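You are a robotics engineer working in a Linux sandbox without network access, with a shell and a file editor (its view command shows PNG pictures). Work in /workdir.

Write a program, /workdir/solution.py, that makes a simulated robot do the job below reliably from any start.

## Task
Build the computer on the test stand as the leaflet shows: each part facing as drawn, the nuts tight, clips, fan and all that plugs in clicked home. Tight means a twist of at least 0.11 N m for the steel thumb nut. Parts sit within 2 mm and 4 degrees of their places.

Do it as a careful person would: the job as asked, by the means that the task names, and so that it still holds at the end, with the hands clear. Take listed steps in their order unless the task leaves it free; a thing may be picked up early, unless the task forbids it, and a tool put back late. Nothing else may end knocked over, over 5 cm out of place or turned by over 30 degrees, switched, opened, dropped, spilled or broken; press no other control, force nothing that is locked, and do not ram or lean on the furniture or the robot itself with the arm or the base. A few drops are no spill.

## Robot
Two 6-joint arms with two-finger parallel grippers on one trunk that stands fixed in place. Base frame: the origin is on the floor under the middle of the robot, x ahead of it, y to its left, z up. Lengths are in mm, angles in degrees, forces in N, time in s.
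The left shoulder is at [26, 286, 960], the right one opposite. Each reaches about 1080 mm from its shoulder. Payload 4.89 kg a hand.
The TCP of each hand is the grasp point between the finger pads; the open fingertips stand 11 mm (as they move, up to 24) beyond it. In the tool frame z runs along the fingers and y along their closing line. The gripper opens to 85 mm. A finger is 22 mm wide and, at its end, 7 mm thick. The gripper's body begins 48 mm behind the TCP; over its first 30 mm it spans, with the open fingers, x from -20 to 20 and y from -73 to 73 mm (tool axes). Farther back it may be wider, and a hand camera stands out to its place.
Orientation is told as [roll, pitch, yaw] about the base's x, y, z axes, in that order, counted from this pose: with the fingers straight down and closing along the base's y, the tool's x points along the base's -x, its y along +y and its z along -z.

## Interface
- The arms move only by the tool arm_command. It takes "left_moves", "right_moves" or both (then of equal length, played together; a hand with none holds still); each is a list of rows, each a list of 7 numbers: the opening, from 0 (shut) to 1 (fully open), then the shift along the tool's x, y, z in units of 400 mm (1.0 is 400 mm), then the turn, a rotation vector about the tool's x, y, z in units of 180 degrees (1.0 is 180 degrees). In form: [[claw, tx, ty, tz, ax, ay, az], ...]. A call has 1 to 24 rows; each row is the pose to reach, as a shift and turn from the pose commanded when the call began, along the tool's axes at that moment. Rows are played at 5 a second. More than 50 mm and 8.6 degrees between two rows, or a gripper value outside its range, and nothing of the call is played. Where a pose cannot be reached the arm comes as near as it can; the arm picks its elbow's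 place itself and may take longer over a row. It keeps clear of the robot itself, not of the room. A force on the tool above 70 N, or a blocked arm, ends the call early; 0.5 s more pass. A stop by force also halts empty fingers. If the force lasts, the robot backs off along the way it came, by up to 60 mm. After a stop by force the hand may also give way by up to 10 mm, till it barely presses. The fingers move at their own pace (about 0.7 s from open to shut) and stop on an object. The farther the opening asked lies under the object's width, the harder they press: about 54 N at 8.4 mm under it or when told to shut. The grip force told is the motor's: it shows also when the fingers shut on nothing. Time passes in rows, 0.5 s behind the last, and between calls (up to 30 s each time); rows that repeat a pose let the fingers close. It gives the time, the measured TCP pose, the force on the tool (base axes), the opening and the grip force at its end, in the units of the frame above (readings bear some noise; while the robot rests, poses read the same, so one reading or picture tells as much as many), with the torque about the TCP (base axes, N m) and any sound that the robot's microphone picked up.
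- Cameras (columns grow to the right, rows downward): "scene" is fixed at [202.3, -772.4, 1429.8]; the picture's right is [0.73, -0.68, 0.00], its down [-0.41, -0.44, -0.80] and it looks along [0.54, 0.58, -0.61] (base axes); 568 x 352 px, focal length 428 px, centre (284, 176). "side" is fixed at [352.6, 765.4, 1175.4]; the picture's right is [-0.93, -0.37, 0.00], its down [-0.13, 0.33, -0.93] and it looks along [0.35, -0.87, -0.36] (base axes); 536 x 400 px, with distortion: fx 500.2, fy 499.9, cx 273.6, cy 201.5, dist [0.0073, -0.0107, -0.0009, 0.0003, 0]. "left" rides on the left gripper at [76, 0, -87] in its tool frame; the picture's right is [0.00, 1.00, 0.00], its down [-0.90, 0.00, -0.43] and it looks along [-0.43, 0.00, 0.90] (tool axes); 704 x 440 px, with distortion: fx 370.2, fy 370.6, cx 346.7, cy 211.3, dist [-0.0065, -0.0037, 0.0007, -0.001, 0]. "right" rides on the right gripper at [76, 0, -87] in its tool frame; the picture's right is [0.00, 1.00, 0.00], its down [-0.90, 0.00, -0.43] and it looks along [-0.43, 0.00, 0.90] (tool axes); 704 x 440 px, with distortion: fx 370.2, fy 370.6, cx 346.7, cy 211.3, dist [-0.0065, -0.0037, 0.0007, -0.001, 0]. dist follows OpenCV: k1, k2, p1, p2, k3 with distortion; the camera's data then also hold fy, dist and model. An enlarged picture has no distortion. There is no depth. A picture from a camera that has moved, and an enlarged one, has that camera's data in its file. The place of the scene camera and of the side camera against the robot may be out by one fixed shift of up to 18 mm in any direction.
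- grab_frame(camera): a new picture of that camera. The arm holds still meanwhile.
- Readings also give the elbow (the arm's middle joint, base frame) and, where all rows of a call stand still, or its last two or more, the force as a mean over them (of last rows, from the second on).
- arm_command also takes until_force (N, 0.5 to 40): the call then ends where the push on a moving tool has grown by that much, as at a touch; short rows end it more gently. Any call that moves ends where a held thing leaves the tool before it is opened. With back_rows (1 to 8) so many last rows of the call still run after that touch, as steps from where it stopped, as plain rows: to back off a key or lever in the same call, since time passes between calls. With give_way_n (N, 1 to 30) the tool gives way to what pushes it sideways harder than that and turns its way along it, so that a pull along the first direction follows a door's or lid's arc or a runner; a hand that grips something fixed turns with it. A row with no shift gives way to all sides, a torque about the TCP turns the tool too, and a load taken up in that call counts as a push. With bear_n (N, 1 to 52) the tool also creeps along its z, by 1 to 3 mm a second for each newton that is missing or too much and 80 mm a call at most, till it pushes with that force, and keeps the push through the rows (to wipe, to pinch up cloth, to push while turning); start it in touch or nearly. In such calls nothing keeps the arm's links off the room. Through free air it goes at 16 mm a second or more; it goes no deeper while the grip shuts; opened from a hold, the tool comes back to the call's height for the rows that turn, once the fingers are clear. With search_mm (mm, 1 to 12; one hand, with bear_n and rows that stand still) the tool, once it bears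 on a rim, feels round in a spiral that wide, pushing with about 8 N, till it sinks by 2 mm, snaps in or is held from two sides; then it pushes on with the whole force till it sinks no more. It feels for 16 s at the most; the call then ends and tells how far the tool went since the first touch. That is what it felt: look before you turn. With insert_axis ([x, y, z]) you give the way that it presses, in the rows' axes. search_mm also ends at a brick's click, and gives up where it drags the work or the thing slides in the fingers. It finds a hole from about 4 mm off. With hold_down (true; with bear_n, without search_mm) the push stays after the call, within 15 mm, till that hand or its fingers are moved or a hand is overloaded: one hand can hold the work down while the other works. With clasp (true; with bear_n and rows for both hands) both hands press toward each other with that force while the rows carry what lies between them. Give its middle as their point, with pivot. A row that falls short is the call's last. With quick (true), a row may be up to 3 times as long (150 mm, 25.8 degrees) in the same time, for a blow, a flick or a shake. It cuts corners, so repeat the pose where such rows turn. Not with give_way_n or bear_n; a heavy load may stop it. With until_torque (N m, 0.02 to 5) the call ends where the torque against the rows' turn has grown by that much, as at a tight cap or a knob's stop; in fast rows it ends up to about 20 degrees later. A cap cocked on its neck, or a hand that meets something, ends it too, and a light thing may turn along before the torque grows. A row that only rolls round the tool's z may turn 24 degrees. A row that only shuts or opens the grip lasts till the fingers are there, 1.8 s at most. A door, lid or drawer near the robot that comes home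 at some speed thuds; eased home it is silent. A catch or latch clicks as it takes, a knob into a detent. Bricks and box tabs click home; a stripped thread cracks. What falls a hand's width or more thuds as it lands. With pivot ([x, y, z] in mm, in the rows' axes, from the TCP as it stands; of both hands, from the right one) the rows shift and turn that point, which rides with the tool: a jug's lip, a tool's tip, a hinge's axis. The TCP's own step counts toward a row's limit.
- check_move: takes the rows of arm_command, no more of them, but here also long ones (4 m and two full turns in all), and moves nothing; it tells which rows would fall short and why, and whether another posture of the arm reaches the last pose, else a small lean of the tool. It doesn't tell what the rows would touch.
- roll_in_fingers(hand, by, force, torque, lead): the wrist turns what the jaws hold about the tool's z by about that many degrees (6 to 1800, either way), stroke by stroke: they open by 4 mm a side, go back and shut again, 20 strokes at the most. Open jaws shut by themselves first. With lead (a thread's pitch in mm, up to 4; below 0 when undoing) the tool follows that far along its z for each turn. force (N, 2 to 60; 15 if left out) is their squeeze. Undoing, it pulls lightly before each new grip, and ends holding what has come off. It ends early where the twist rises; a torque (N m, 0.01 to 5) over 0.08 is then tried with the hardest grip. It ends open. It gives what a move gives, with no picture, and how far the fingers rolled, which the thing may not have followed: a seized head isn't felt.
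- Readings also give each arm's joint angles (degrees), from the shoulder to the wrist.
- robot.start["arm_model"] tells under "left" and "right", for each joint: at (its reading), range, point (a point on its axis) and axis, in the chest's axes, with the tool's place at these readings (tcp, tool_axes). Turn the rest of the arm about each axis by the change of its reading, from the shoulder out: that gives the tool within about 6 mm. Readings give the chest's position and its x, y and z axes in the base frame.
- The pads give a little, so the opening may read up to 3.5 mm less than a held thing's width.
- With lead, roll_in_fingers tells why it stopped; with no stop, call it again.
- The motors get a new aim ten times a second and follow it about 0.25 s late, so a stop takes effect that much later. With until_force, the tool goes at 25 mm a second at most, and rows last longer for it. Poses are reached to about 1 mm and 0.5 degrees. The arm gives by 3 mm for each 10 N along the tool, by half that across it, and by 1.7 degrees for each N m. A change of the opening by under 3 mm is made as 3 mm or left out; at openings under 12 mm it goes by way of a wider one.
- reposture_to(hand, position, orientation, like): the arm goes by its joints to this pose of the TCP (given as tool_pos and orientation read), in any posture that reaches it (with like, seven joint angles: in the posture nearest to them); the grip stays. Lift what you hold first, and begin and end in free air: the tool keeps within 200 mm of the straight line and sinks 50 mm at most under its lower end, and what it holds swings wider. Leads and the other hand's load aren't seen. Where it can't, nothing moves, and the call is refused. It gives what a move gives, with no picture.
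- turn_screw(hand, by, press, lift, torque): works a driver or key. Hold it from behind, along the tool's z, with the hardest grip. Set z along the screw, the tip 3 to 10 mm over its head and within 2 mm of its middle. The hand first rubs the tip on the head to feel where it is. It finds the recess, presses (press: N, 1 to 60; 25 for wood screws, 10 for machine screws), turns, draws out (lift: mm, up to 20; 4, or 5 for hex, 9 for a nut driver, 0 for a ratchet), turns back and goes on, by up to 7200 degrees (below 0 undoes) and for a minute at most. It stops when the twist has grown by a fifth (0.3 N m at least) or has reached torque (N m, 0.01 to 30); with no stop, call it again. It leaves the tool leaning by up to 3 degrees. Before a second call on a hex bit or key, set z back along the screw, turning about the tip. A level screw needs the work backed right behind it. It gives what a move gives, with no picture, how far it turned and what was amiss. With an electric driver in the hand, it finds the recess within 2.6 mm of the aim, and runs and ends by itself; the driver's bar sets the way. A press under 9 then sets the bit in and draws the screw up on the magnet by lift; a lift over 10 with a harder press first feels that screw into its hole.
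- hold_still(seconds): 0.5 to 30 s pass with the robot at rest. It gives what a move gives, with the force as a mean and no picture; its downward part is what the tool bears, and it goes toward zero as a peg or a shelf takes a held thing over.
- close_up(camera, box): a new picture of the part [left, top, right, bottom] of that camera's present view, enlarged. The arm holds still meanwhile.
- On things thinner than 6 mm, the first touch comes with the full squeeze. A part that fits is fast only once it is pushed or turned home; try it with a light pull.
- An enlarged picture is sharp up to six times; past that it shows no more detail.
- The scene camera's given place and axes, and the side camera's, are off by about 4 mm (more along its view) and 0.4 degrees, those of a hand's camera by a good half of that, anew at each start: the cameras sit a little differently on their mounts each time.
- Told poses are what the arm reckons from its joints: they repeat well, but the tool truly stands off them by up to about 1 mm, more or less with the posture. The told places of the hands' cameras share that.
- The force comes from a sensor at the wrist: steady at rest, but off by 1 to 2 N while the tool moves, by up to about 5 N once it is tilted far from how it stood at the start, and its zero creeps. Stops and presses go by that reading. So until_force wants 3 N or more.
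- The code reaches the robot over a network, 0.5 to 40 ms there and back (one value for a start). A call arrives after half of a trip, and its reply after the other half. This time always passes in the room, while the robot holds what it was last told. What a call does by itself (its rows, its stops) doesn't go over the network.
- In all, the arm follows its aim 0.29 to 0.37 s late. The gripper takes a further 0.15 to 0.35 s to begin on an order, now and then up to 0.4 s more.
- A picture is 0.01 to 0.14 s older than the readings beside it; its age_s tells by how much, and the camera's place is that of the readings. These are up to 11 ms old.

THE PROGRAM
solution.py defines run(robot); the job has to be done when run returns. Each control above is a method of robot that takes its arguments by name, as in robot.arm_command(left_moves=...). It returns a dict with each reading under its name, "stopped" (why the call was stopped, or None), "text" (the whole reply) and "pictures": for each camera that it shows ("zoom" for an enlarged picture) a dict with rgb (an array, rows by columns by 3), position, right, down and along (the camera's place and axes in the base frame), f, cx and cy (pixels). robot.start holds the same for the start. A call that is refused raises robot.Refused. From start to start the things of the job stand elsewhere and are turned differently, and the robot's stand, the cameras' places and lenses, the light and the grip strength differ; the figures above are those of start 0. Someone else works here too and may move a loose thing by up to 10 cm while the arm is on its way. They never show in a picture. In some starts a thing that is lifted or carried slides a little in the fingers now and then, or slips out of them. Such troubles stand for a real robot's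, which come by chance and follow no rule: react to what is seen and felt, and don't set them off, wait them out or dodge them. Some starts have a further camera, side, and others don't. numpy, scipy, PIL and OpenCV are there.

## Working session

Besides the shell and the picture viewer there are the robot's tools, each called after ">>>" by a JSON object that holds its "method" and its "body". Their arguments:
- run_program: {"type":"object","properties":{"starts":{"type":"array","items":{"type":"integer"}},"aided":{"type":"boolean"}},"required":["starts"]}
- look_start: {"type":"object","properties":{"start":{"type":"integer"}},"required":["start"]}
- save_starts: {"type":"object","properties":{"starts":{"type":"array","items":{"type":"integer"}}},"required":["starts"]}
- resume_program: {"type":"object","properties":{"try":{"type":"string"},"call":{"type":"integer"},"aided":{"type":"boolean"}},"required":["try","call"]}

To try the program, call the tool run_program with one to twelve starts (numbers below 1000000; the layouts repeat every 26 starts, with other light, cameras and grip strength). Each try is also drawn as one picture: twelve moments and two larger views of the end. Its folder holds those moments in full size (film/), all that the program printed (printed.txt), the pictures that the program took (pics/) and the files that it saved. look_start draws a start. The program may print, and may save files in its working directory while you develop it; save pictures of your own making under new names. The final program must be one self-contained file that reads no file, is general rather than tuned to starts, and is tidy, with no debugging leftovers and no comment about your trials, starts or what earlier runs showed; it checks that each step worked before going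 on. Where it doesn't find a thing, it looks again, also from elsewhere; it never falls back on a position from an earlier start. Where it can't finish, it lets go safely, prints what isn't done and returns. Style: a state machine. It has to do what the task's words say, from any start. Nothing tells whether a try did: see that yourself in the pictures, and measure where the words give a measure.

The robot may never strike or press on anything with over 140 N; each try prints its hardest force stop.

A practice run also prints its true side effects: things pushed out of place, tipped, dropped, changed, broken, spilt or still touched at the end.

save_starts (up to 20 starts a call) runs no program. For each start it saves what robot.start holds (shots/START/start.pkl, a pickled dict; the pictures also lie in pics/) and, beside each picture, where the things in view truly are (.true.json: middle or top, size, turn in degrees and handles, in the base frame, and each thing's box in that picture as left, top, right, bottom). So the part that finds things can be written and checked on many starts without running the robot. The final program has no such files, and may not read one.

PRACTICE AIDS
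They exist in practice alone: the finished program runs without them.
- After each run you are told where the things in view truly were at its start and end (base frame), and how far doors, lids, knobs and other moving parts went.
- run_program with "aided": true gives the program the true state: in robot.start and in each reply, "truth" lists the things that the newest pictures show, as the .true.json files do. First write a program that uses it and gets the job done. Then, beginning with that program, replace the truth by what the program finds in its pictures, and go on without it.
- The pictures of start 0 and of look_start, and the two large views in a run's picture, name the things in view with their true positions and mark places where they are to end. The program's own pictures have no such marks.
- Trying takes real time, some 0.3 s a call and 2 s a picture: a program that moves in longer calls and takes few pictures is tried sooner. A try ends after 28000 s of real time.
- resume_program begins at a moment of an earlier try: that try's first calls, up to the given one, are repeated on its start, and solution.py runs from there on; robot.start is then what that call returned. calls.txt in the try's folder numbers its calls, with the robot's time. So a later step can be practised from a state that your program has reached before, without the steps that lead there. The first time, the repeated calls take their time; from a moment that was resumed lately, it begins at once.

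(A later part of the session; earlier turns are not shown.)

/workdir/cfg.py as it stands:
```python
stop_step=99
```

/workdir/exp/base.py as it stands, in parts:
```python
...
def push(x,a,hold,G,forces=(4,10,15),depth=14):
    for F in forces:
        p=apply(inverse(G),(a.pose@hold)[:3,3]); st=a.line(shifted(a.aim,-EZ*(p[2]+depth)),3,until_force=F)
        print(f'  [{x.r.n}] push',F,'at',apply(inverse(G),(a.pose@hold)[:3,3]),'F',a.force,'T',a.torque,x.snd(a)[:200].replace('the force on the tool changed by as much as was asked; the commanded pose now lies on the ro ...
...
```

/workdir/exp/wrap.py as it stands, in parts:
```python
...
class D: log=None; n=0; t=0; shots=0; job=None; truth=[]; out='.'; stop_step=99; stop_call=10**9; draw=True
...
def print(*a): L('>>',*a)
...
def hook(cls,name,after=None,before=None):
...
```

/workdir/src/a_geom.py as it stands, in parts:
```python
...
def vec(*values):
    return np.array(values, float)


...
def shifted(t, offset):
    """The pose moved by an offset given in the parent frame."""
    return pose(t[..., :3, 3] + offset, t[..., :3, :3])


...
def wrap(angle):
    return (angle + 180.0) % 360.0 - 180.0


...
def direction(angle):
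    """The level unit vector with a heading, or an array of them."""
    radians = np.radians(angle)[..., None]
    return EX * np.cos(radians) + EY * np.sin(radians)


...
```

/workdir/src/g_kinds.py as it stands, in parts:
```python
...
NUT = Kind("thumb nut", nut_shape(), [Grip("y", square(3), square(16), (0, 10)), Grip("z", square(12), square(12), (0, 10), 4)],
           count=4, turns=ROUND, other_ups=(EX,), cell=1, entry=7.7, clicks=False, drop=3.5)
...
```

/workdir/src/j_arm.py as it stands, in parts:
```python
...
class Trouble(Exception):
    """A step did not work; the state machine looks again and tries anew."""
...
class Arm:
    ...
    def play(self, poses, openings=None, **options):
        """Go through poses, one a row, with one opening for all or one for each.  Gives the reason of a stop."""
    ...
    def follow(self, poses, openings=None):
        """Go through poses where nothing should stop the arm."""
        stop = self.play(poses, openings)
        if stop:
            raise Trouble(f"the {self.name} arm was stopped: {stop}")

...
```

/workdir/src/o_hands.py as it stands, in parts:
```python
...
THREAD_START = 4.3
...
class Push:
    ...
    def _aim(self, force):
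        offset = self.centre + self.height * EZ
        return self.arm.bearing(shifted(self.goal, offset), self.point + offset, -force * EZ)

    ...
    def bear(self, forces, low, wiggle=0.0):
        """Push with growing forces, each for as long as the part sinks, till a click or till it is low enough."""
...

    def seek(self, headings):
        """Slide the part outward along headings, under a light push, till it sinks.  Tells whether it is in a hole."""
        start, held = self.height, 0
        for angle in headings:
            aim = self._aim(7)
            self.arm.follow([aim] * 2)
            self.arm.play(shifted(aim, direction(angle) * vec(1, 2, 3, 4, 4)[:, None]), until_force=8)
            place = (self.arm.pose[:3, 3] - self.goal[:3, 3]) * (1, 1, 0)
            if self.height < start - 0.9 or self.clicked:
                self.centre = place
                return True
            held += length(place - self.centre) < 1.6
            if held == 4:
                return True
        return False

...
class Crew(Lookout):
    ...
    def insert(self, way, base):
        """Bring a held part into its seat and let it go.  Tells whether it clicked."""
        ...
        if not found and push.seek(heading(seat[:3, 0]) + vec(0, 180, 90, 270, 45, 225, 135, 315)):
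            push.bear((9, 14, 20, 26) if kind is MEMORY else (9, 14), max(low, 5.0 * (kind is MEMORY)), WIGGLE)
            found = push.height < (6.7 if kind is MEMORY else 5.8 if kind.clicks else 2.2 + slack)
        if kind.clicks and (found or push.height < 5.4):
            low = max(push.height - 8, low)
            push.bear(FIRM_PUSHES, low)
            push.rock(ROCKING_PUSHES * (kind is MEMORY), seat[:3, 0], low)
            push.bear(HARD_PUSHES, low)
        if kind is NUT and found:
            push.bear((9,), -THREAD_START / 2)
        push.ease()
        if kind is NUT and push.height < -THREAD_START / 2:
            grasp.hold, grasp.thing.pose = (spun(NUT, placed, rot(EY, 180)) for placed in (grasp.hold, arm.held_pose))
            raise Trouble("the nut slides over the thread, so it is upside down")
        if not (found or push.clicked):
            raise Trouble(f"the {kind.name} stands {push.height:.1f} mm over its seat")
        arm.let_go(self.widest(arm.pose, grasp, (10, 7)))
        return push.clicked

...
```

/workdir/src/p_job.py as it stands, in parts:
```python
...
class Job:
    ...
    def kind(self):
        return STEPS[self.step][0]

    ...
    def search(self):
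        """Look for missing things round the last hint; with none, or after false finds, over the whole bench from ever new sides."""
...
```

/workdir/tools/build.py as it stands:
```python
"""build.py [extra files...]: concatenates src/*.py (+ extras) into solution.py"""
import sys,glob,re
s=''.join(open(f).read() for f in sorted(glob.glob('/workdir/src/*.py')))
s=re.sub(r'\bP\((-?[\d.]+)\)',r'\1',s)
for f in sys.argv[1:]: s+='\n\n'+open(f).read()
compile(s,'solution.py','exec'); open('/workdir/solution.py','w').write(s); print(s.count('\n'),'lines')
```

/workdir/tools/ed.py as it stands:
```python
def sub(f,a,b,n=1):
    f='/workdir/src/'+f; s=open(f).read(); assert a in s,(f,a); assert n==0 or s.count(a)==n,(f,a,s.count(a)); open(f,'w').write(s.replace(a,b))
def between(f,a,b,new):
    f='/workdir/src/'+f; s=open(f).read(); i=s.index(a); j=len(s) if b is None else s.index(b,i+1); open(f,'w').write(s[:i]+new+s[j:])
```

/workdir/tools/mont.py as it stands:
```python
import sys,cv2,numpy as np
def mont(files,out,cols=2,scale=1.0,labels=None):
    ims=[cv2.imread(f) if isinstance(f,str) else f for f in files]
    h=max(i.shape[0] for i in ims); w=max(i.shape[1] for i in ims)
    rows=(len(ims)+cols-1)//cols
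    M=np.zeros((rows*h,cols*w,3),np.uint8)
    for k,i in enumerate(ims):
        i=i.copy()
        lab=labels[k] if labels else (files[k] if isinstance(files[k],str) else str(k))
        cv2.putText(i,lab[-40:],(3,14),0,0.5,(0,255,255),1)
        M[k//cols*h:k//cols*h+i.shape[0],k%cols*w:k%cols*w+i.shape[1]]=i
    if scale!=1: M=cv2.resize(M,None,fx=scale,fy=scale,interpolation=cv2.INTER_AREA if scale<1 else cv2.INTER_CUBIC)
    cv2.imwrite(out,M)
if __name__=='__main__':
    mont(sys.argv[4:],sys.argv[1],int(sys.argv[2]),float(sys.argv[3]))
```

```bash
cd /workdir; P=runs/054_start94/pics; python tools/mont.py /tmp/m.png 3 0.66 $P/255_zoom.png $P/257_zoom.png $P/267_zoom.png $P/474_zoom.png $P/477_zoom.png $P/480_zoom.png $P/483_zoom.png $P/485_zoom.png $P/487_zoom.png; sed -n '256,280p;468,476p' runs/054_start94/calls.txt | tr '\n' ';'
```

```text
256 561.3 s arm_command;257 564.7 s arm_command;258 566.3 s arm_command;259 569.5 s arm_command;260 571.1 s arm_command;261 574.7 s arm_command;262 576.3 s arm_command;263 579.7 s arm_command;264 581.2 s arm_command;265 584.5 s arm_command;266 586.1 s arm_command;267 589.6 s arm_command;268 591.2 s arm_command;269 594.7 s arm_command;270 596.3 s arm_command;271 599.7 s arm_command;272 601.3 s arm_command;273 605.1 s arm_command;274 606.7 s arm_command;275 610.1 s arm_command;276 611.6 s arm_command;277 615.2 s arm_command;278 616.9 s arm_command;279 620.3 s arm_command;280 621.9 s arm_command;468 1106.7 s close_up;469 1112.1 s arm_command;470 1112.9 s arm_command;471 1112.9 s close_up;472 1115.9 s arm_command;473 1115.9 s close_up;474 1121.3 s arm_command;475 1123.3 s arm_command;476 1123.3 s close_up;
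```

View /tmp/m.png

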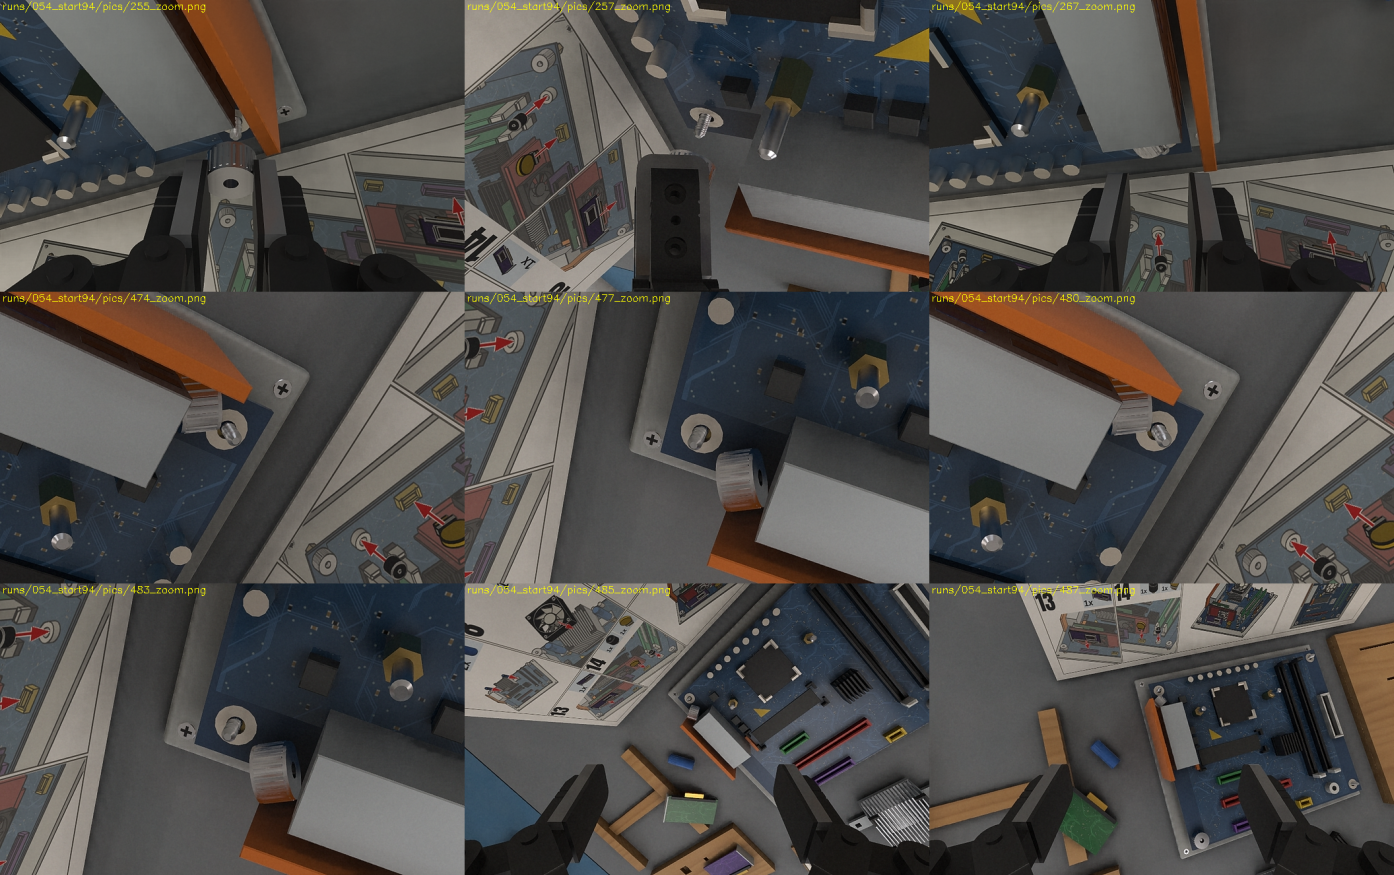

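```bash
cd /workdir; python - <<'E'
import cv2,numpy as np
P='runs/054_start94/pics/'
a=[cv2.resize(cv2.imread(P+f'{n}_zoom.png')[y:y+160,x:x+200],None,fx=3,fy=3,interpolation=cv2.INTER_CUBIC) for n,x,y in((267,250,140),(825,250,140),(255,250,150),(811,250,150))]
cv2.imwrite('/tmp/m.png',np.vstack([np.hstack(a[:2]),np.hstack(a[2:])]))
E
sed -n '246,256p' runs/054_start94/calls.txt | tr '\n' ';'; sed -n '456,468p' runs/054_start94/calls.txt | tr '\n' ';'; grep -n -B12 -A3 "not on its stud" runs/040_start44/log.txt | cut -c1-170
```

```text
246 535.8 s arm_command;247 539.4 s arm_command;248 541.0 s arm_command;249 544.5 s arm_command;250 546.1 s arm_command;251 549.6 s arm_command;252 551.2 s arm_command;253 554.7 s arm_command;254 556.4 s arm_command;255 559.7 s arm_command;256 561.3 s arm_command;456 1073.0 s arm_command;457 1073.1 s close_up;458 1075.9 s arm_command;459 1075.9 s close_up;460 1090.8 s arm_command;461 1093.4 s arm_command;462 1093.4 s close_up;463 1098.8 s arm_command;464 1099.6 s arm_command;465 1099.6 s close_up;466 1105.8 s arm_command;467 1106.7 s arm_command;468 1106.7 s close_up;170-[402]   settle [ 0.1 -0.1  0.2] [ 0.   0.  -0.1]
171-[403]   feel {'until_force': 4.0} True [-0.2 -0.2  5.3] F [ 0.  -0.3  1.9]
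172-[404]      at [ 0.1 -0.1  1.3] [ 0.1 -0.2 -0.1] F [ 0.  -0.2 10.5] 
173-[405]      at [ 0.2 -0.1  1.3] [ 0.   0.1 -0.1] F [-1.4  0.  14.5] 
174-[406]      at [ 0.2 -0.1  1.3] [ 0.   0.1 -0.1] F [-0.3  0.2 10.7] 
175-[409] TIGHTEN thumb nut step 3 t=1028 cpu=52 
176-[409]   strokes left 9.9 90 tilt 21
177-[409]   strokes right 5.4 270 tilt 0
178-[411]   register [-2.   0.9 -0.1] [-0.1  0.  -0.1]
179-[412]   settle [-0.1 -0.1 -0.2] [ 0.3  0.  -0. ]
180-[413]   feel {'until_force': 6} False [-0.  -0.2  0.1] F [-0.4 -0.8  0.5]
181-[414]   grips False 17.7 15.0
182:[416] >> tighten: the nut is not on its stud
183-[416] RECOVER thumb nut step 3 t=1041 cpu=53 
184-[418] CHECK thumb nut step 3 t=1046 cpu=53 
185-[423]   register [-1.1  1.1  0.2] [-0.1  0.2 -0.2]
```

View /tmp/m.png

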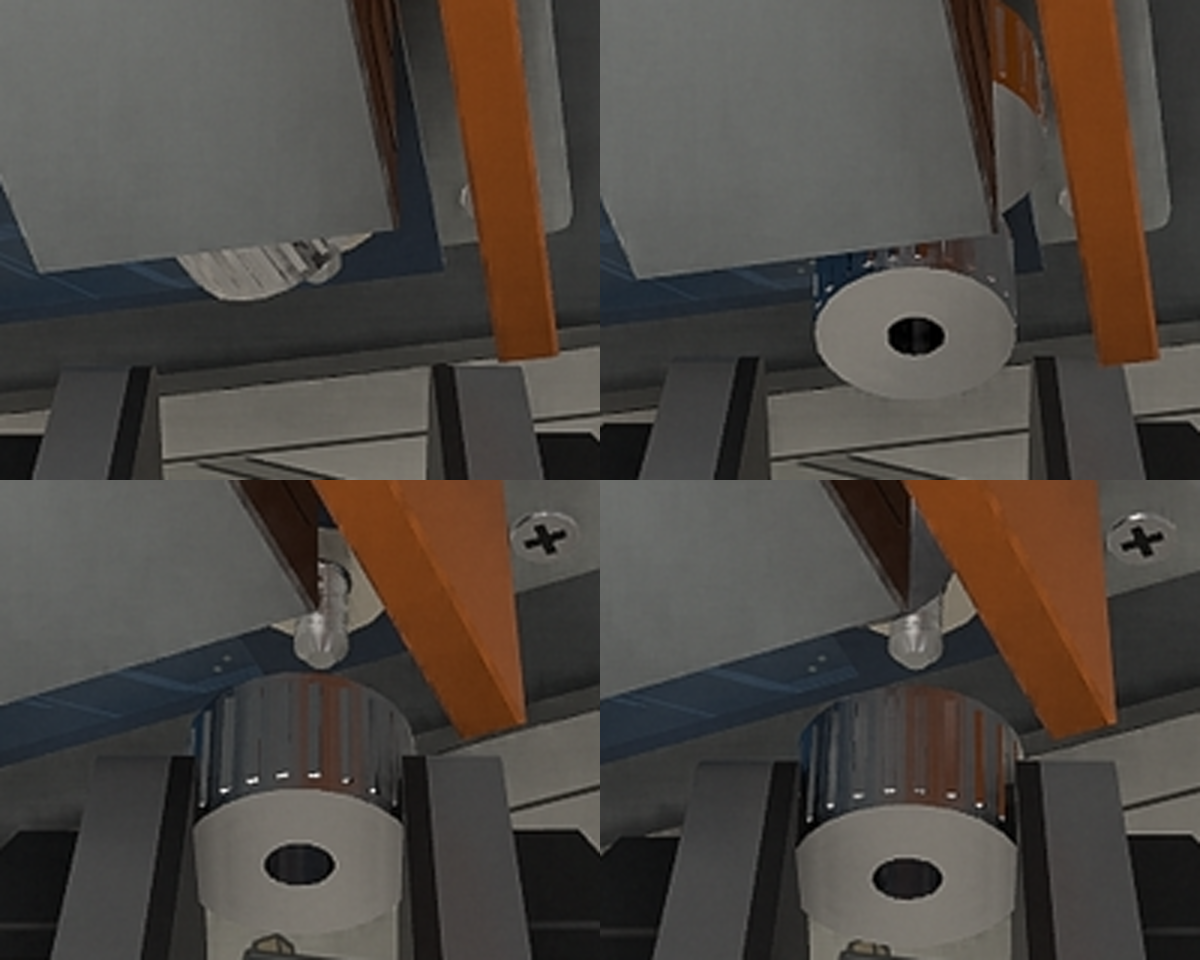

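```bash
cd /workdir; sed -n '205,232p' runs/054_start94/calls.txt | awk '{printf "%s:%s:%s ",$1,$2,substr($4,1,5)}'; echo; grep -n -A22 "INSERT thumb nut step 2" runs/055_start94/log.txt | cut -c1-150; sed -n 1,180p src/j_arm.py | sed -n 60,180p
```

```text
205:447.5:close 206:451.3:arm_c 207:451.4:close 208:457.6:arm_c 209:457.6:close 210:459.1:arm_c 211:461.5:arm_c 212:463.5:arm_c 213:465.5:arm_c 214:469.3:arm_c 215:469.3:close 216:474.7:arm_c 217:474.8:close 218:480.0:arm_c 219:481.4:arm_c 220:482.7:arm_c 221:483.9:arm_c 222:484.9:arm_c 223:486.7:arm_c 224:488.9:arm_c 225:491.4:arm_c 226:491.4:close 227:492.7:arm_c 228:493.9:arm_c 229:495.1:arm_c 230:496.7:arm_c 231:498.7:arm_c 232:500.3:arm_c 
107:[218] INSERT thumb nut step 2 t=481 cpu=20 l4/t20/w16 in part [-2.9  0.  27.6][180.  20. 180.]
108-[223]   register [-0.9  1.6  0.1] [-0.  -0.  -0.1]
109-[223]   register [0.8 1.1 0.4] [-0.  -0.1 -0.1]
110-[223]   held 2 0.86 change in tool [-0.7 -0.   1.5] [-0.4  0.5  0.2]
111-[224]   settle [0.2 0.2 0.1] [-0.2 -0.  -0. ]
112-[225]   feel {'until_force': 4.0} True [0.1 0.1 7. ] F [-0.2  0.9  1.3]
113-[226]      at [0.6 0.1 2.9] [-0.1 -0.2  0. ] F [1.1 1.1 8.5] 
114-[227]      at [0.3 0.2 2.8] [-0.2 -0.4 -0.1] F [ 0.8  0.7 12.6] 
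115-[229]      seek [ 3.2 -0.9  2.8] [-0.1  0.1 -0. ] F [-2.3  2.1  7.7] 
116-[231]      seek [-3.1  1.4  2.7] [-0.2 -0.2 -0. ] F [ 2.3 -0.9  6.9] 
117-[233]      seek [ 0.8  2.  -0.7] [-0.1  0.2 -0. ] F [-0.2 -0.6  0.1] STOPPED
118-[233]   seek True
119-[234]      at [ 0.7  2.  -0.7] [-0.1  0.  -0.1] F [-0.8 -1.5  8.9] 
120-[237] TIGHTEN thumb nut step 2 t=518 cpu=20 
121-[237]   strokes left 20.6 30 tilt 19
122-[237]   strokes right 26.0 30 tilt 23
123-[239]   register [-0.3  0.4 -0.5] [-0.  -0.1 -0.1]
124-[240]   settle [-0.4  0.3 -0. ] [-0.  -0.2  0.1]
125-[241]   feel {'until_force': 6} False [-0.3  0.7 -0. ] F [0.9 0.7 0.8]
126-[389]   stroke 74 {'until_torque': 0.12} True short 7 op 14.8
127-[397]   stroke 4 {'until_torque': 0.12} True short 27 op 16.0
128-[399]   stroke 1 {'until_torque': 0.2} True short 29 op 15.6
129-[401]   stroke 1 {'until_torque': 0.2} True short 30 op 15.6
        """Boxes round arm, hand and what a grasp holds, tagged by posture."""
        postures = np.reshape(postures, (-1, 6))
        tools = self.kinematics.forward(postures)
        groups = [link_boxes(self.kinematics, postures), Boxes.at(finger_spans(opening) + body_spans(opening), tools)]
        return Boxes.joined(groups + ([Boxes.at(grasp.thing.kind.shape.hull, tools @ grasp.hold)] if grasp else []))

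    def fingers(self):
        """The fingers as they stand, as bodies that may hide things."""
        return [(pad_shape(self.opening), self.pose), (finger_shape(self.opening), self.pose)]

    def hand(self):
        """The same with knuckles and palm, as the other camera sees them."""
        return self.fingers() + [(Shape([box(*spans, FINGER_GREY) for spans in body_spans(self.opening)[:3]]), self.pose)]

    def play(self, poses, openings=None, **options):
        """Go through poses, one a row, with one opening for all or one for each.  Gives the reason of a stop."""
        openings = np.clip(np.broadcast_to(self.asked if openings is None else openings, len(poses)), 0, FULL_OPENING)
        for first in range(0, len(poses), ROWS_A_CALL):
            piece = slice(first, first + ROWS_A_CALL)
            steps = inverse(self.aim) @ np.array(poses[piece])
            turns = Rotation.from_matrix(steps[:, :3, :3]).as_rotvec(degrees=True)
            rows = np.column_stack([openings[piece] / FULL_OPENING, steps[:, :3, 3] / 400, turns / 180])
            reply = self.robot.arm_command(**{self.name + "_moves": rows.tolist()}, **options)
            self._read(reply)
            self.asked = float(openings[piece][-1])
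            self.snaps += "snap" in reply["text"] or "click" in reply["text"]
            if reply["stopped"]:
                self.aim = self._aim_at_stop(reply["stopped"], [self.aim, *poses[piece]])
                return reply["stopped"]
            last = poses[piece][-1]
            self.aim = pose(last[:3, 3], rot_from_vector(rot_vector(last)))
        return None

    def _aim_at_stop(self, reason, poses):
        """The commanded pose after a stop: the measured one, or as far along the row's line as the tool got."""
        row = re.search(r"row (\d+).*row's line", reason)
        for end in range(int(row[1]) if row else 0, 0, -1):
            way = poses[end][:3, 3] - poses[end - 1][:3, 3]
            if length(way) > 0.1:
                aim = shifted(poses[end], unit(way) * ((self.pose[:3, 3] - poses[end][:3, 3]) @ unit(way)))
                return aim if max(distance(aim, self.pose)) < 1 else self.pose
        return self.pose

    def follow(self, poses, openings=None):
        """Go through poses where nothing should stop the arm."""
        stop = self.play(poses, openings)
        if stop:
            raise Trouble(f"the {self.name} arm was stopped: {stop}")

    def arrive(self, poses, openings=None):
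        """Go through poses in free air and come to rest at the last."""
        openings = np.broadcast_to(self.asked if openings is None else openings, len(poses))
        self.follow(list(poses) + [poses[-1]] * 2, np.r_[openings, openings[-1], openings[-1]])
        shift, turn = distance(self.pose, self.aim)
        if shift > 0.75 or turn > 0.45:
            self.aim = self.pose
        if shift > 16 or turn > 6:
            raise Trouble(f"the {self.name} arm fell short")

    def go(self, goal, step=15.0, opening=None):
        """Go straight to a pose."""
        self.arrive(line_of_poses(self.aim, goal, step, 6), opening)

    def settle(self, goal):
        """Go straight to a pose, as exactly as the arm's steps allow."""
        for _ in range(3):
            self.go(goal, 10)
            if self.aim is not self.pose:
                return
        if max(distance(self.pose, goal)) > 4:
            raise Trouble(f"the {self.name} arm does not settle")

    def feel(self, goal, force, step=4.0):
        """Go straight toward a pose until the push has grown by a force.  Tells whether it touched."""
        return self.play(line_of_poses(self.aim, goal, step, 2) + [goal], until_force=force) is not None

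    def set_opening(self, opening):
        self.follow([self.aim] * 4, opening)

    def grips(self, width, exact=True):
        """Whether the fingers stand as they would on a thing of that width; one that lay askew may have turned."""
        return (width if exact else 0.7 * width) - 5 < self.opening < width + 2.5

    def let_go(self, opening):
        """Open the fingers and draw them back."""
        if self.grasp:
            thing = self.grasp.thing
            thing.pose, thing.held, thing.exact, self.grasp = self.held_pose, False, False, None
        self.set_opening(opening)
        self.draw_back(-self.aim[:3, 2], APPROACH)

    def draw_back(self, way, most):
        """Go along a direction by up to so many mm, as far as the arm reaches."""
        steps = shifted(self.aim, way * np.arange(1.0, most + 1)[:, None])
        reached = np.logical_and.accumulate(self.kinematics.ease(steps) > 1)
        if reached.any():
            goal = steps[reached][-1]
            first = blend(self.aim, goal, 0.1)
            self.follow([first] + line_of_poses(first, goal, 8, 6) + [goal] * 2)

    def bearing(self, tool, point, force):
        """The aim with which the arm, giving at wrist and shoulder, stays at a pose while it bears on a point with a force."""
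        along, shoulder = tool[:3, 2], self.kinematics.base
        at_wrist, at_shoulder = (np.cross(point - pivot, force) / 1000 for pivot in (tool[:3, 3], shoulder))
        aim = pose(tool[:3, 3] + 0.145 * (force + along * (force @ along)), rot_from_vector(1.7 * at_wrist) @ tool[:3, :3])
        return turned(aim, unit(at_shoulder), 0.023 * length(at_shoulder), shoulder + 90 * EZ)

    def look(self, point=None, half=None):
        """An undistorted picture: the whole view, or enlarged to about half (mm) above and below a point."""
        low, extent = vec(0, 0), self.size
        if half is not None:
            local = apply(inverse(self.pose @ self.mount), point)
            depth = max(local[2], 30.0)
            extent = self.size * float(np.clip(2 * self.focal * half / depth / self.size[1], 1 / 6, 1))
            low = np.clip(self.centre + self.focal * local[:2] / depth - extent / 2, 0, self.size - extent)
        corners = [int(round(v)) for v in (*low, *(low + extent))]
        picture = self.robot.close_up(camera=self.name, box=corners)["pictures"]["zoom"]
        self.pose = camera_pose(picture) @ inverse(self.told_mount)
        view = View(picture["rgb"], picture["f"], (picture["cx"], picture["cy"]), self.pose @ self.mount, self.gain)
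        view.tool, view.blockers = self.pose, self.fingers()
        return view
```

```bash
cd /workdir; python - <<'E'
import glob,re,collections
st=collections.defaultdict(list)
for f in sorted(glob.glob('runs/0[45]*/log.txt')):
    L=open(f).read().split('\n')
    for i,l in enumerate(L):
        m=re.search(r'INSERT thumb nut step (\d).* ([lr])\d+/t(\d+)',l)
        if m:
            blk=[]
            for x in L[i+1:i+60]:
                if re.match(r'\[\d+\] [A-Z]{4}',x): break
                blk.append(x)
            ats=[[float(v) for v in re.search(r'at \[([^\]]*)\]',x)[1].split()] for x in blk if ' at [' in x]
            if ats: st[m[1]].append((f[5:16],m[2],int(m[3]),any('seek' in x for x in blk),ats[0],ats[-1],[x for x in blk if '>>' in x]))
for k,v in sorted(st.items()):
    print(k,len(v),'seeks',sum(x[3] for x in v),'trouble',sum(bool(x[6]) for x in v))
    for x in v:
        if x[3] or x[6]: print('   ',*x[:3],x[4],x[5],x[6][0][:70] if x[6] else '')
import numpy as np
for k,v in sorted(st.items()):
    a=np.array([x[5] for x in v if not x[3] and not x[6]]); print(k,np.round(a.mean(0),2),np.round(a.std(0),2),np.percentile(a[:,2],[0,10,50,90,100]))
E
```

```text
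1 55 seeks 13 trouble 0
    040_start44 l 0 [0.3, -0.3, 2.6] [-0.4, 2.1, -0.7] 
    040_start45 r 0 [0.0, 0.0, 3.2] [-2.0, 0.2, 0.1] 
    041_start48 r 0 [0.1, -0.0, 3.7] [1.2, -1.6, 0.5] 
    041_start51 l 0 [0.1, -0.8, 2.5] [0.2, 1.7, -1.0] 
    042_start16 r 0 [0.2, -0.3, 3.3] [0.2, 1.9, 0.0] 
    042_start19 l 0 [0.2, 0.4, 3.3] [-1.3, 0.6, -0.4] 
    042_start3/ r 0 [-0.1, -0.1, 3.2] [-1.4, -1.3, -0.1] 
    049_start63 r 0 [-0.1, -0.2, 3.5] [1.4, -1.0, -0.0] 
    050_start66 r 0 [0.5, -0.3, 3.1] [-0.9, -2.1, -0.5] 
    050_start67 r 0 [-0.2, -0.5, 3.3] [0.8, 1.9, -0.1] 
    050_start76 r 0 [-0.1, -0.6, 3.1] [-1.7, 0.1, -0.6] 
    050_start85 r 0 [-0.4, -0.3, 3.2] [1.7, 1.5, -0.4] 
    055_start94 r 0 [0.2, -0.4, 3.8] [-0.5, 1.8, 0.3] 
2 49 seeks 9 trouble 1
    040_start44 l 20 [0.4, -0.4, 4.4] [-1.4, 0.8, 0.8] 
    040_start45 l 20 [0.2, -0.2, 4.0] [-2.0, 0.8, 0.6] 
    041_start55 l 20 [0.4, -0.8, 3.4] [-1.2, 1.1, -4.3] [313] >> insert: the nut slides over the thread, so it is upside down
    049_start65 l 20 [-0.1, -0.5, 4.1] [-0.8, 0.1, 0.8] 
    050_start66 l 20 [0.5, -0.1, 3.8] [-2.2, 1.4, 0.4] 
    050_start67 l 20 [-0.2, -0.3, 3.5] [1.8, 0.4, 0.0] 
    050_start68 l 20 [-0.1, -0.2, 3.8] [0.4, 1.5, 0.6] 
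    055_start94 l 20 [0.6, 0.1, 2.9] [0.7, 2.0, -0.7] 
    055_start95 l 20 [0.3, -0.1, 4.3] [-1.1, 2.0, 1.1] 
3 49 seeks 18 trouble 4
    040_start34 r 0 [0.1, -0.0, 3.2] [0.2, -1.6, -0.1] 
    040_start44 r 0 [0.2, 0.3, 3.2] [-2.1, 0.6, -0.1] 
    040_start45 r 0 [-0.4, -0.3, 3.6] [-1.7, -0.3, 0.2] 
    041_start47 r 0 [0.6, -0.4, 3.0] [-0.1, 1.2, -0.5] 
    041_start52 r 0 [0.7, -0.2, 3.3] [1.1, -0.3, 3.3] [372] >> insert: the thumb nut stands 3.6 mm over its seat
    041_start52 r 0 [-0.0, 0.2, 3.6] [-0.7, -1.4, -4.1] [424] >> insert: the nut slides over the thread, so it is upside down
    041_start52 r 0 [-0.2, 0.2, 3.0] [-0.5, -1.5, -0.5] 
    049_start58 r 0 [0.7, -0.0, 3.5] [-1.4, 0.6, -0.3] 
    049_start60 r 0 [0.4, 0.3, 3.9] [0.4, -2.1, -3.6] [470] >> insert: the nut slides over the thread, so it is upside down
    049_start60 r 0 [0.5, 0.0, 3.5] [1.3, -2.8, 0.3] 
    049_start65 r 0 [-0.3, 0.2, 3.6] [-0.5, -1.9, -4.0] [466] >> insert: the nut slides over the thread, so it is upside down
    049_start65 r 0 [-0.1, 0.5, 3.2] [-0.1, -2.0, -0.2] 
    050_start82 r 0 [0.6, 0.6, 2.2] [-0.5, -2.1, -1.3] 
    050_start83 r 0 [-0.1, -0.0, 2.8] [-0.9, -1.2, -0.6] 
    050_start85 r 0 [0.1, 0.1, 2.8] [2.1, 0.9, -0.7] 
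    055_start86 r 10 [-0.2, 0.4, 3.1] [-2.0, 0.0, -0.6] 
    055_start93 r 0 [0.1, 0.3, 3.2] [2.0, -1.1, -0.3] 
    055_start95 r 0 [0.6, -0.2, 3.1] [-0.8, 1.6, -0.3] 
4 44 seeks 8 trouble 2
    040_start46 r 0 [0.4, 0.1, 3.0] [-1.2, 1.2, -0.6] 
    041_start48 r 20 [0.7, -0.5, 4.4] [-1.4, -1.4, 1.2] 
    041_start55 r 0 [0.2, -0.3, 3.5] [0.3, 2.1, -4.4] [642] >> insert: the nut slides over the thread, so it is upside down
    050_start66 r 0 [-0.7, 0.0, -3.5] [-0.7, 0.0, -3.5] [532] >> insert: the nut slides over the thread, so it is upside down
    050_start67 r 0 [-0.2, -0.5, 3.4] [1.0, 1.6, -0.1] 
    050_start76 r 10 [0.8, -0.3, 2.6] [-0.5, 1.0, -0.7] 
    050_start81 r 20 [0.2, 0.5, 2.7] [1.5, -1.2, -0.8] 
    050_start85 r 10 [-0.5, 0.1, 2.8] [1.5, 0.9, -0.7] 
    055_start93 r 0 [-0.2, 0.4, 4.0] [1.2, 1.8, 0.5] 
1 [-0.06  0.04 -0.11] [0.59 0.52 0.53] [-2.2  -0.5  -0.15  0.49  0.8 ]
2 [0.04 0.16 0.07] [0.42 0.47 0.57] [-0.7 -0.6  0.   0.9  1.2]
3 [-0.11  0.1  -0.03] [0.76 0.63 0.4 ] [-1.  -0.5 -0.1  0.3  1.3]
4 [-0.02  0.03 -0.13] [0.64 0.61 0.46] [-1.2  -0.66 -0.2   0.5   0.7 ]
```

```bash
cd /workdir; python - <<'E'
import sys
sys.path.insert(0,'tools')
from ed import *
sub('o_hands.py','''    def seek(self, headings):
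        """Slide the part outward along headings, under a light push, till it sinks.  Tells whether it is in a hole."""
        start, held = self.height, 0
        for angle in headings:
            aim = self._aim(7)
            self.arm.follow([aim] * 2)
            self.arm.play(shifted(aim, direction(angle) * vec(1, 2, 3, 4, 4)[:, None]), until_force=8)
''','''    def slide(self, angle):
        """Slide the part outward along a heading, under a light push.  Tells whether something stopped it."""
        aim = self._aim(7)
        self.arm.follow([aim] * 2)
        return bool(self.arm.play(shifted(aim, direction(angle) * vec(1, 2, 3, 4, 4)[:, None]), until_force=8))

    def seek(self, headings):
        """Slide the part along headings till it sinks.  Tells whether it is in a hole."""
        start, held = self.height, 0
        for angle in headings:
            self.slide(angle)
''')
sub('o_hands.py','''        if kind is NUT and found:
            push.bear((9,), -THREAD_START / 2)
''','''        if kind is NUT and found:
            found = all(push.slide(angle) for angle in (0, 120, 240))
            push.bear((9,), -THREAD_START / 2)
''')
E
grep -n "seek\|Push\|def play\|_hold" exp/wrap.py | head -20
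```

```text
71:def a_bear(r,x,p,*a): D.bear=None; r is None or L('  seek',r)
72:hook(Push,'bear',a_bear,b_bear); hook(Push,'seek',a_bear,b_bear); D.bear=None
75:        if len(poses)>2: L('    ','seek' if k else 'at',arm.pose[:3,3]-D.bear[:3,3],rot_vector(arm.pose@inverse(D.bear)),'F',arm.force,'STOPPED'*bool(r))
```

```bash
cd /workdir; sed -n 68,78p exp/wrap.py; grep -n "def hook" -A12 exp/wrap.py
```

```text
hook(Lookout,'register',lambda r,x,c,view,base,point,held=():L('  register',np.round(apply(r,point)-point,1),rot_vector(r)))
hook(Lookout,'observe',lambda r,x,c,arm,*a,**k:r or L('  NO VIEW',arm.name))
def b_bear(p,*a): D.bear=p.goal
def a_bear(r,x,p,*a): D.bear=None; r is None or L('  seek',r)
hook(Push,'bear',a_bear,b_bear); hook(Push,'seek',a_bear,b_bear); D.bear=None
def a_play(r,x,arm,poses,openings=None,**k):
    if D.bear is not None:
        if len(poses)>2: L('    ','seek' if k else 'at',arm.pose[:3,3]-D.bear[:3,3],rot_vector(arm.pose@inverse(D.bear)),'F',arm.force,'STOPPED'*bool(r))
    elif 'until_force' in k: L('  feel',k,bool(r),arm.pose[:3,3]-poses[-1][:3,3],'F',arm.force)
    if 'until_torque' in k: D.strokes=getattr(D,'strokes',0)+1
    if 'until_torque' in k and (r or k['until_torque']>.2): L('  stroke',D.strokes,k,bool(r),'short',round(float(distance(arm.pose,poses[-1])[1])),'op',arm.opening); D.strokes=0
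42:def hook(cls,name,after=None,before=None):
43-    raw=cls.__dict__[name] if isinstance(cls,type) else cls[name]; static=isinstance(raw,staticmethod); f=raw.__func__ if static else raw
44-    def g(*a,**k):
45-        x=before(*a,**k) if before else None
46-        r=f(*a,**k)
47-        if after: after(r,x,*a,**k)
48-        return r
49-    if isinstance(cls,type): setattr(cls,name,staticmethod(g) if static else g)
50-    else: cls[name]=g
51-def wtxt(w): return 'NONE' if w is None else f"{w.arm.name[0]}{w.cost:.0f}/t{angle_between(w.tool[:3,2],-EZ):.0f}"+(f"/w{w.grasp.width:.0f}{'R'*(not w.grasp.exact)} in part {show(inverse(w.grasp.hold))}" if w.grasp else f' shift {w.shift}')
52-def true_err(thing):
53-    c=[t for t in D.truth if thing.kind.name.split()[-1] in t['name'] and 'centre' in t]
54-    t=min(c,key=lambda t:length(thing.centre-t['centre']),default=None)
```

```bash
cd /workdir; export OMP_NUM_THREADS=1; python - <<'E'
import sys
sys.path.insert(0,'tools')
from ed import *
sub('o_hands.py','''            raise Trouble(f"the {kind.name} stands {push.height:.1f} mm over its seat")''','''            raise Trouble(f"the {kind.name} has not entered its seat")''')
s=open('exp/wrap.py').read()
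s=s.replace("hook(Push,'seek',a_bear,b_bear); D.bear=None","hook(Push,'seek',a_bear,b_bear); D.bear=None\ndef b_slide(p,*a): old=D.bear; D.bear=p.goal; return old\ndef a_slide(r,x,p,*a): D.bear=x\nhook(Push,'slide',a_slide,b_slide)")
open('exp/wrap.py','w').write(s)
E
head -30 tools/t_plan.py; (for s in 0 3 7 9 12 15 19 22; do timeout 550 python - $s <<'E' > /tmp/tp_$s.txt 2>&1 &
import sys,runpy
sys.path.insert(0,'/workdir/tools'); sys.argv=['t_plan2.py',sys.argv[1]]
runpy.run_path('/workdir/tools/t_plan2.py',run_name='__main__')
E
done; wait); cat /tmp/tp_*.txt | cut -c1-400
```

```text
from lib import *
import os
class R: pass
K={k.name:k for k in PARTS+FIXTURES}
def arms_of(s):
    r=R(); r.start=pickle.load(open(f'/workdir/shots/{s}/start.pkl','rb')); return [Arm(r,n) for n in('left','right')]
def txt(w): return 'NONE' if w is None else f"{w.arm.name[0]}{w.cost:.0f}/t{angle_between(w.tool[:3,2],-EZ):.0f}"+(f"/w{w.grasp.width:.0f}" if w.grasp else f" drag{w.shift[:2].round()}")
import json,glob
def truth_of(s): return [t for f in glob.glob(f'/workdir/shots/{s}/pics/*.true.json') for t in json.load(open(f)) if 'centre' in t]
def scene_of(s):
    B,T=pickle.load(open(f'/workdir/v/scene{s}.pkl','rb')); sc=Scene(B); sc.things+=[Thing(K[n],p,q) for n,p,q in T if n in K]; TR=truth_of(s)
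    st=[t for t in TR if 'stand' in t['name']]
    for t in sc.things:
        if t.loose:
            up=t.kind.side_up(t.pose); R_=rot_between(t.pose[:3,:3]@up,EZ); c=t.centre
            m=[x for x in TR if t.kind.name.split()[-1] in x['name'] and length((c-x['centre'])[:2])<14]; t.m=m[0] if m else None
            flat=angle_between(t.pose[:3,:3]@up,EZ)<(28 if t.kind in(STICK,NUT,COOLER,BOARD) else 14)
            if flat and (up[2]<.9 or t.kind not in(MEMORY,CELL,GRAPHICS,NETWORK,DIAGNOSTIC,PROCESSOR)) and t.kind is not BOARD:
                if angle_between(t.pose[:3,:3]@up,EZ)<8 and t.kind in(POWER,NETWORK,DIAGNOSTIC,GRAPHICS,BEEPER): R_=np.eye(3)
                p=pose(c-R_@t.pose[:3,:3]@t.kind.shape.centre,R_@t.pose[:3,:3]); low=apply(p,t.kind.shape.vertices)[:,2].min()-sc.level
                x,y,_=sc.local(c); g=0
                if abs(x)<125 and abs(y)<104: g=6
                for h in sc.things:
                    if h.kind in(RACK,BLOCK):
                        q=apply(inverse(h.pose),c); sp=h.kind.shape.spans[0]
                        if abs(q[0])<sp[0][1] and abs(q[1])<sp[1][1]: g=sp[2][1]
                t.pose=shifted(p,EZ*(g-low)) if low<g+6 else p
            if t.kind is BOARD:
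                p=pose(c-R_@t.pose[:3,:3]@t.kind.shape.centre,R_@t.pose[:3,:3]); t.pose=shifted(p,EZ*(sc.level+29-apply(p,t.kind.shape.centre)[2]))
    return sc
0 17s thum (1s): l14/t20/w16 in l4/t20/w16 R strokes (20, 'l', 40, 21)
12 16s thum (1s): l15/t20/w16 in l4/t20/w16 R strokes (20, 'l', 30, 21) | powe (3s): r17/t20/w36R down r31/t20/w36[  -2. -181.    5.] r24/t57/w52 in r6/t40/w52
15 16s thum (1s): l15/t20/w16 in l4/t20/w16 R strokes (20, 'l', 30, 21) | powe (3s): r20/t30/w36R down r31/t30/w36[  70. -208.    5.] r24/t58/w52 in r6/t40/w52
19 13s thum (1s): l17/t20/w16 in l4/t20/w16 R strokes (20, 'l', 30, 19)
22 14s thum (1s): l16/t20/w16 in l4/t20/w16 R strokes (20, 'l', 30, 21) | powe (2s): r19/t10/w40R down r30/t10/w40[ -17. -181.    5.] r24/t57/w52 in r6/t40/w52
3 15s thum (1s): l16/t19/w16 in l4/t21/w16 R strokes (20, 'l', 30, 21)
7 17s main (1s): l7/t10/w22 down l45/t10/w22[-386.   13.   25.] r17/t41/w22 in r5/t41/w22 | thum (1s): r23/t30/w16 in r9/t30/w16 R strokes (42, 'r', 20, 27)
9 27s powe (9s): l47/t44 drag[-16.   0.] l24/t30/w36R down l37/t31/w36[ 113. -208.    6.] l24/t58/w52 in l6/t40/w52 | grap (1s): l7/t1/w57 over r14/t56/w13 over l10/t58/w6 in l3/t1/w6
```

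```bash
cd /workdir/tools; export OMP_NUM_THREADS=1; rm /tmp/tp_*; nproc; for g in "1 2 4" "5 6 8" "10 11" "13 14" "16 17" "18 20" "21 23" "24 25"; do timeout 550 python t_plan2.py $g > "/tmp/tp_${g// /_}.txt" 2>&1 & done; wait; cat /tmp/tp_*.txt | sed -E 's/thum \([0-9]+s\): l[0-9]+\/t[0-9]+\/w16 in l[0-9]\/t[0-9]+\/w16 R strokes \(2[01], .l., [34]0, [0-9]+\)//' | cut -c1-260; cd ..; python tools/build.py exp/wrap.py
```

```text
1
10 13s main (1s): l6/t10/w22 down l32/t10/w22[-319.   21.   28.] l11/t20/w22 in l4/t21/w22 | 
11 8s 
13 13s 
14 10s 
16 15s  | thum (1s): l12/t30/w16 down l18/t23/w16[-320. -167.   25.] r12/t17/w16 in r4/t21/w16
17 8s 
18 12s 
20 8s 
1 12s 
2 10s 
4 14s aside powe r15/t0 drag[-29.   0.] |  | grap (7s): r27/t40/w70R down r144/t41/w70[ -15. -180.    8.] l18/t10/w57 over r10/t42/w13 in r3/t10/w13
21 12s 
23 11s  | thum (2s): l13/t20/w16 down l17/t32/w16[-263. -184.   23.] r12/t18/w16 in r3/t20/w16
24 12s 
25 17s  | netw (13s): r20/t24 drag[-29.   0.] r18/t24 drag[-11.  11.] r33/t33/w44 over l10/t56/w72 in l3/t10/w72
5 16s main (1s): l6/t10/w22 down l32/t10/w22[-321.   23.   28.] l11/t20/w22 in l4/t21/w22 | 
6 8s 
8 9s 
3498 lines
```

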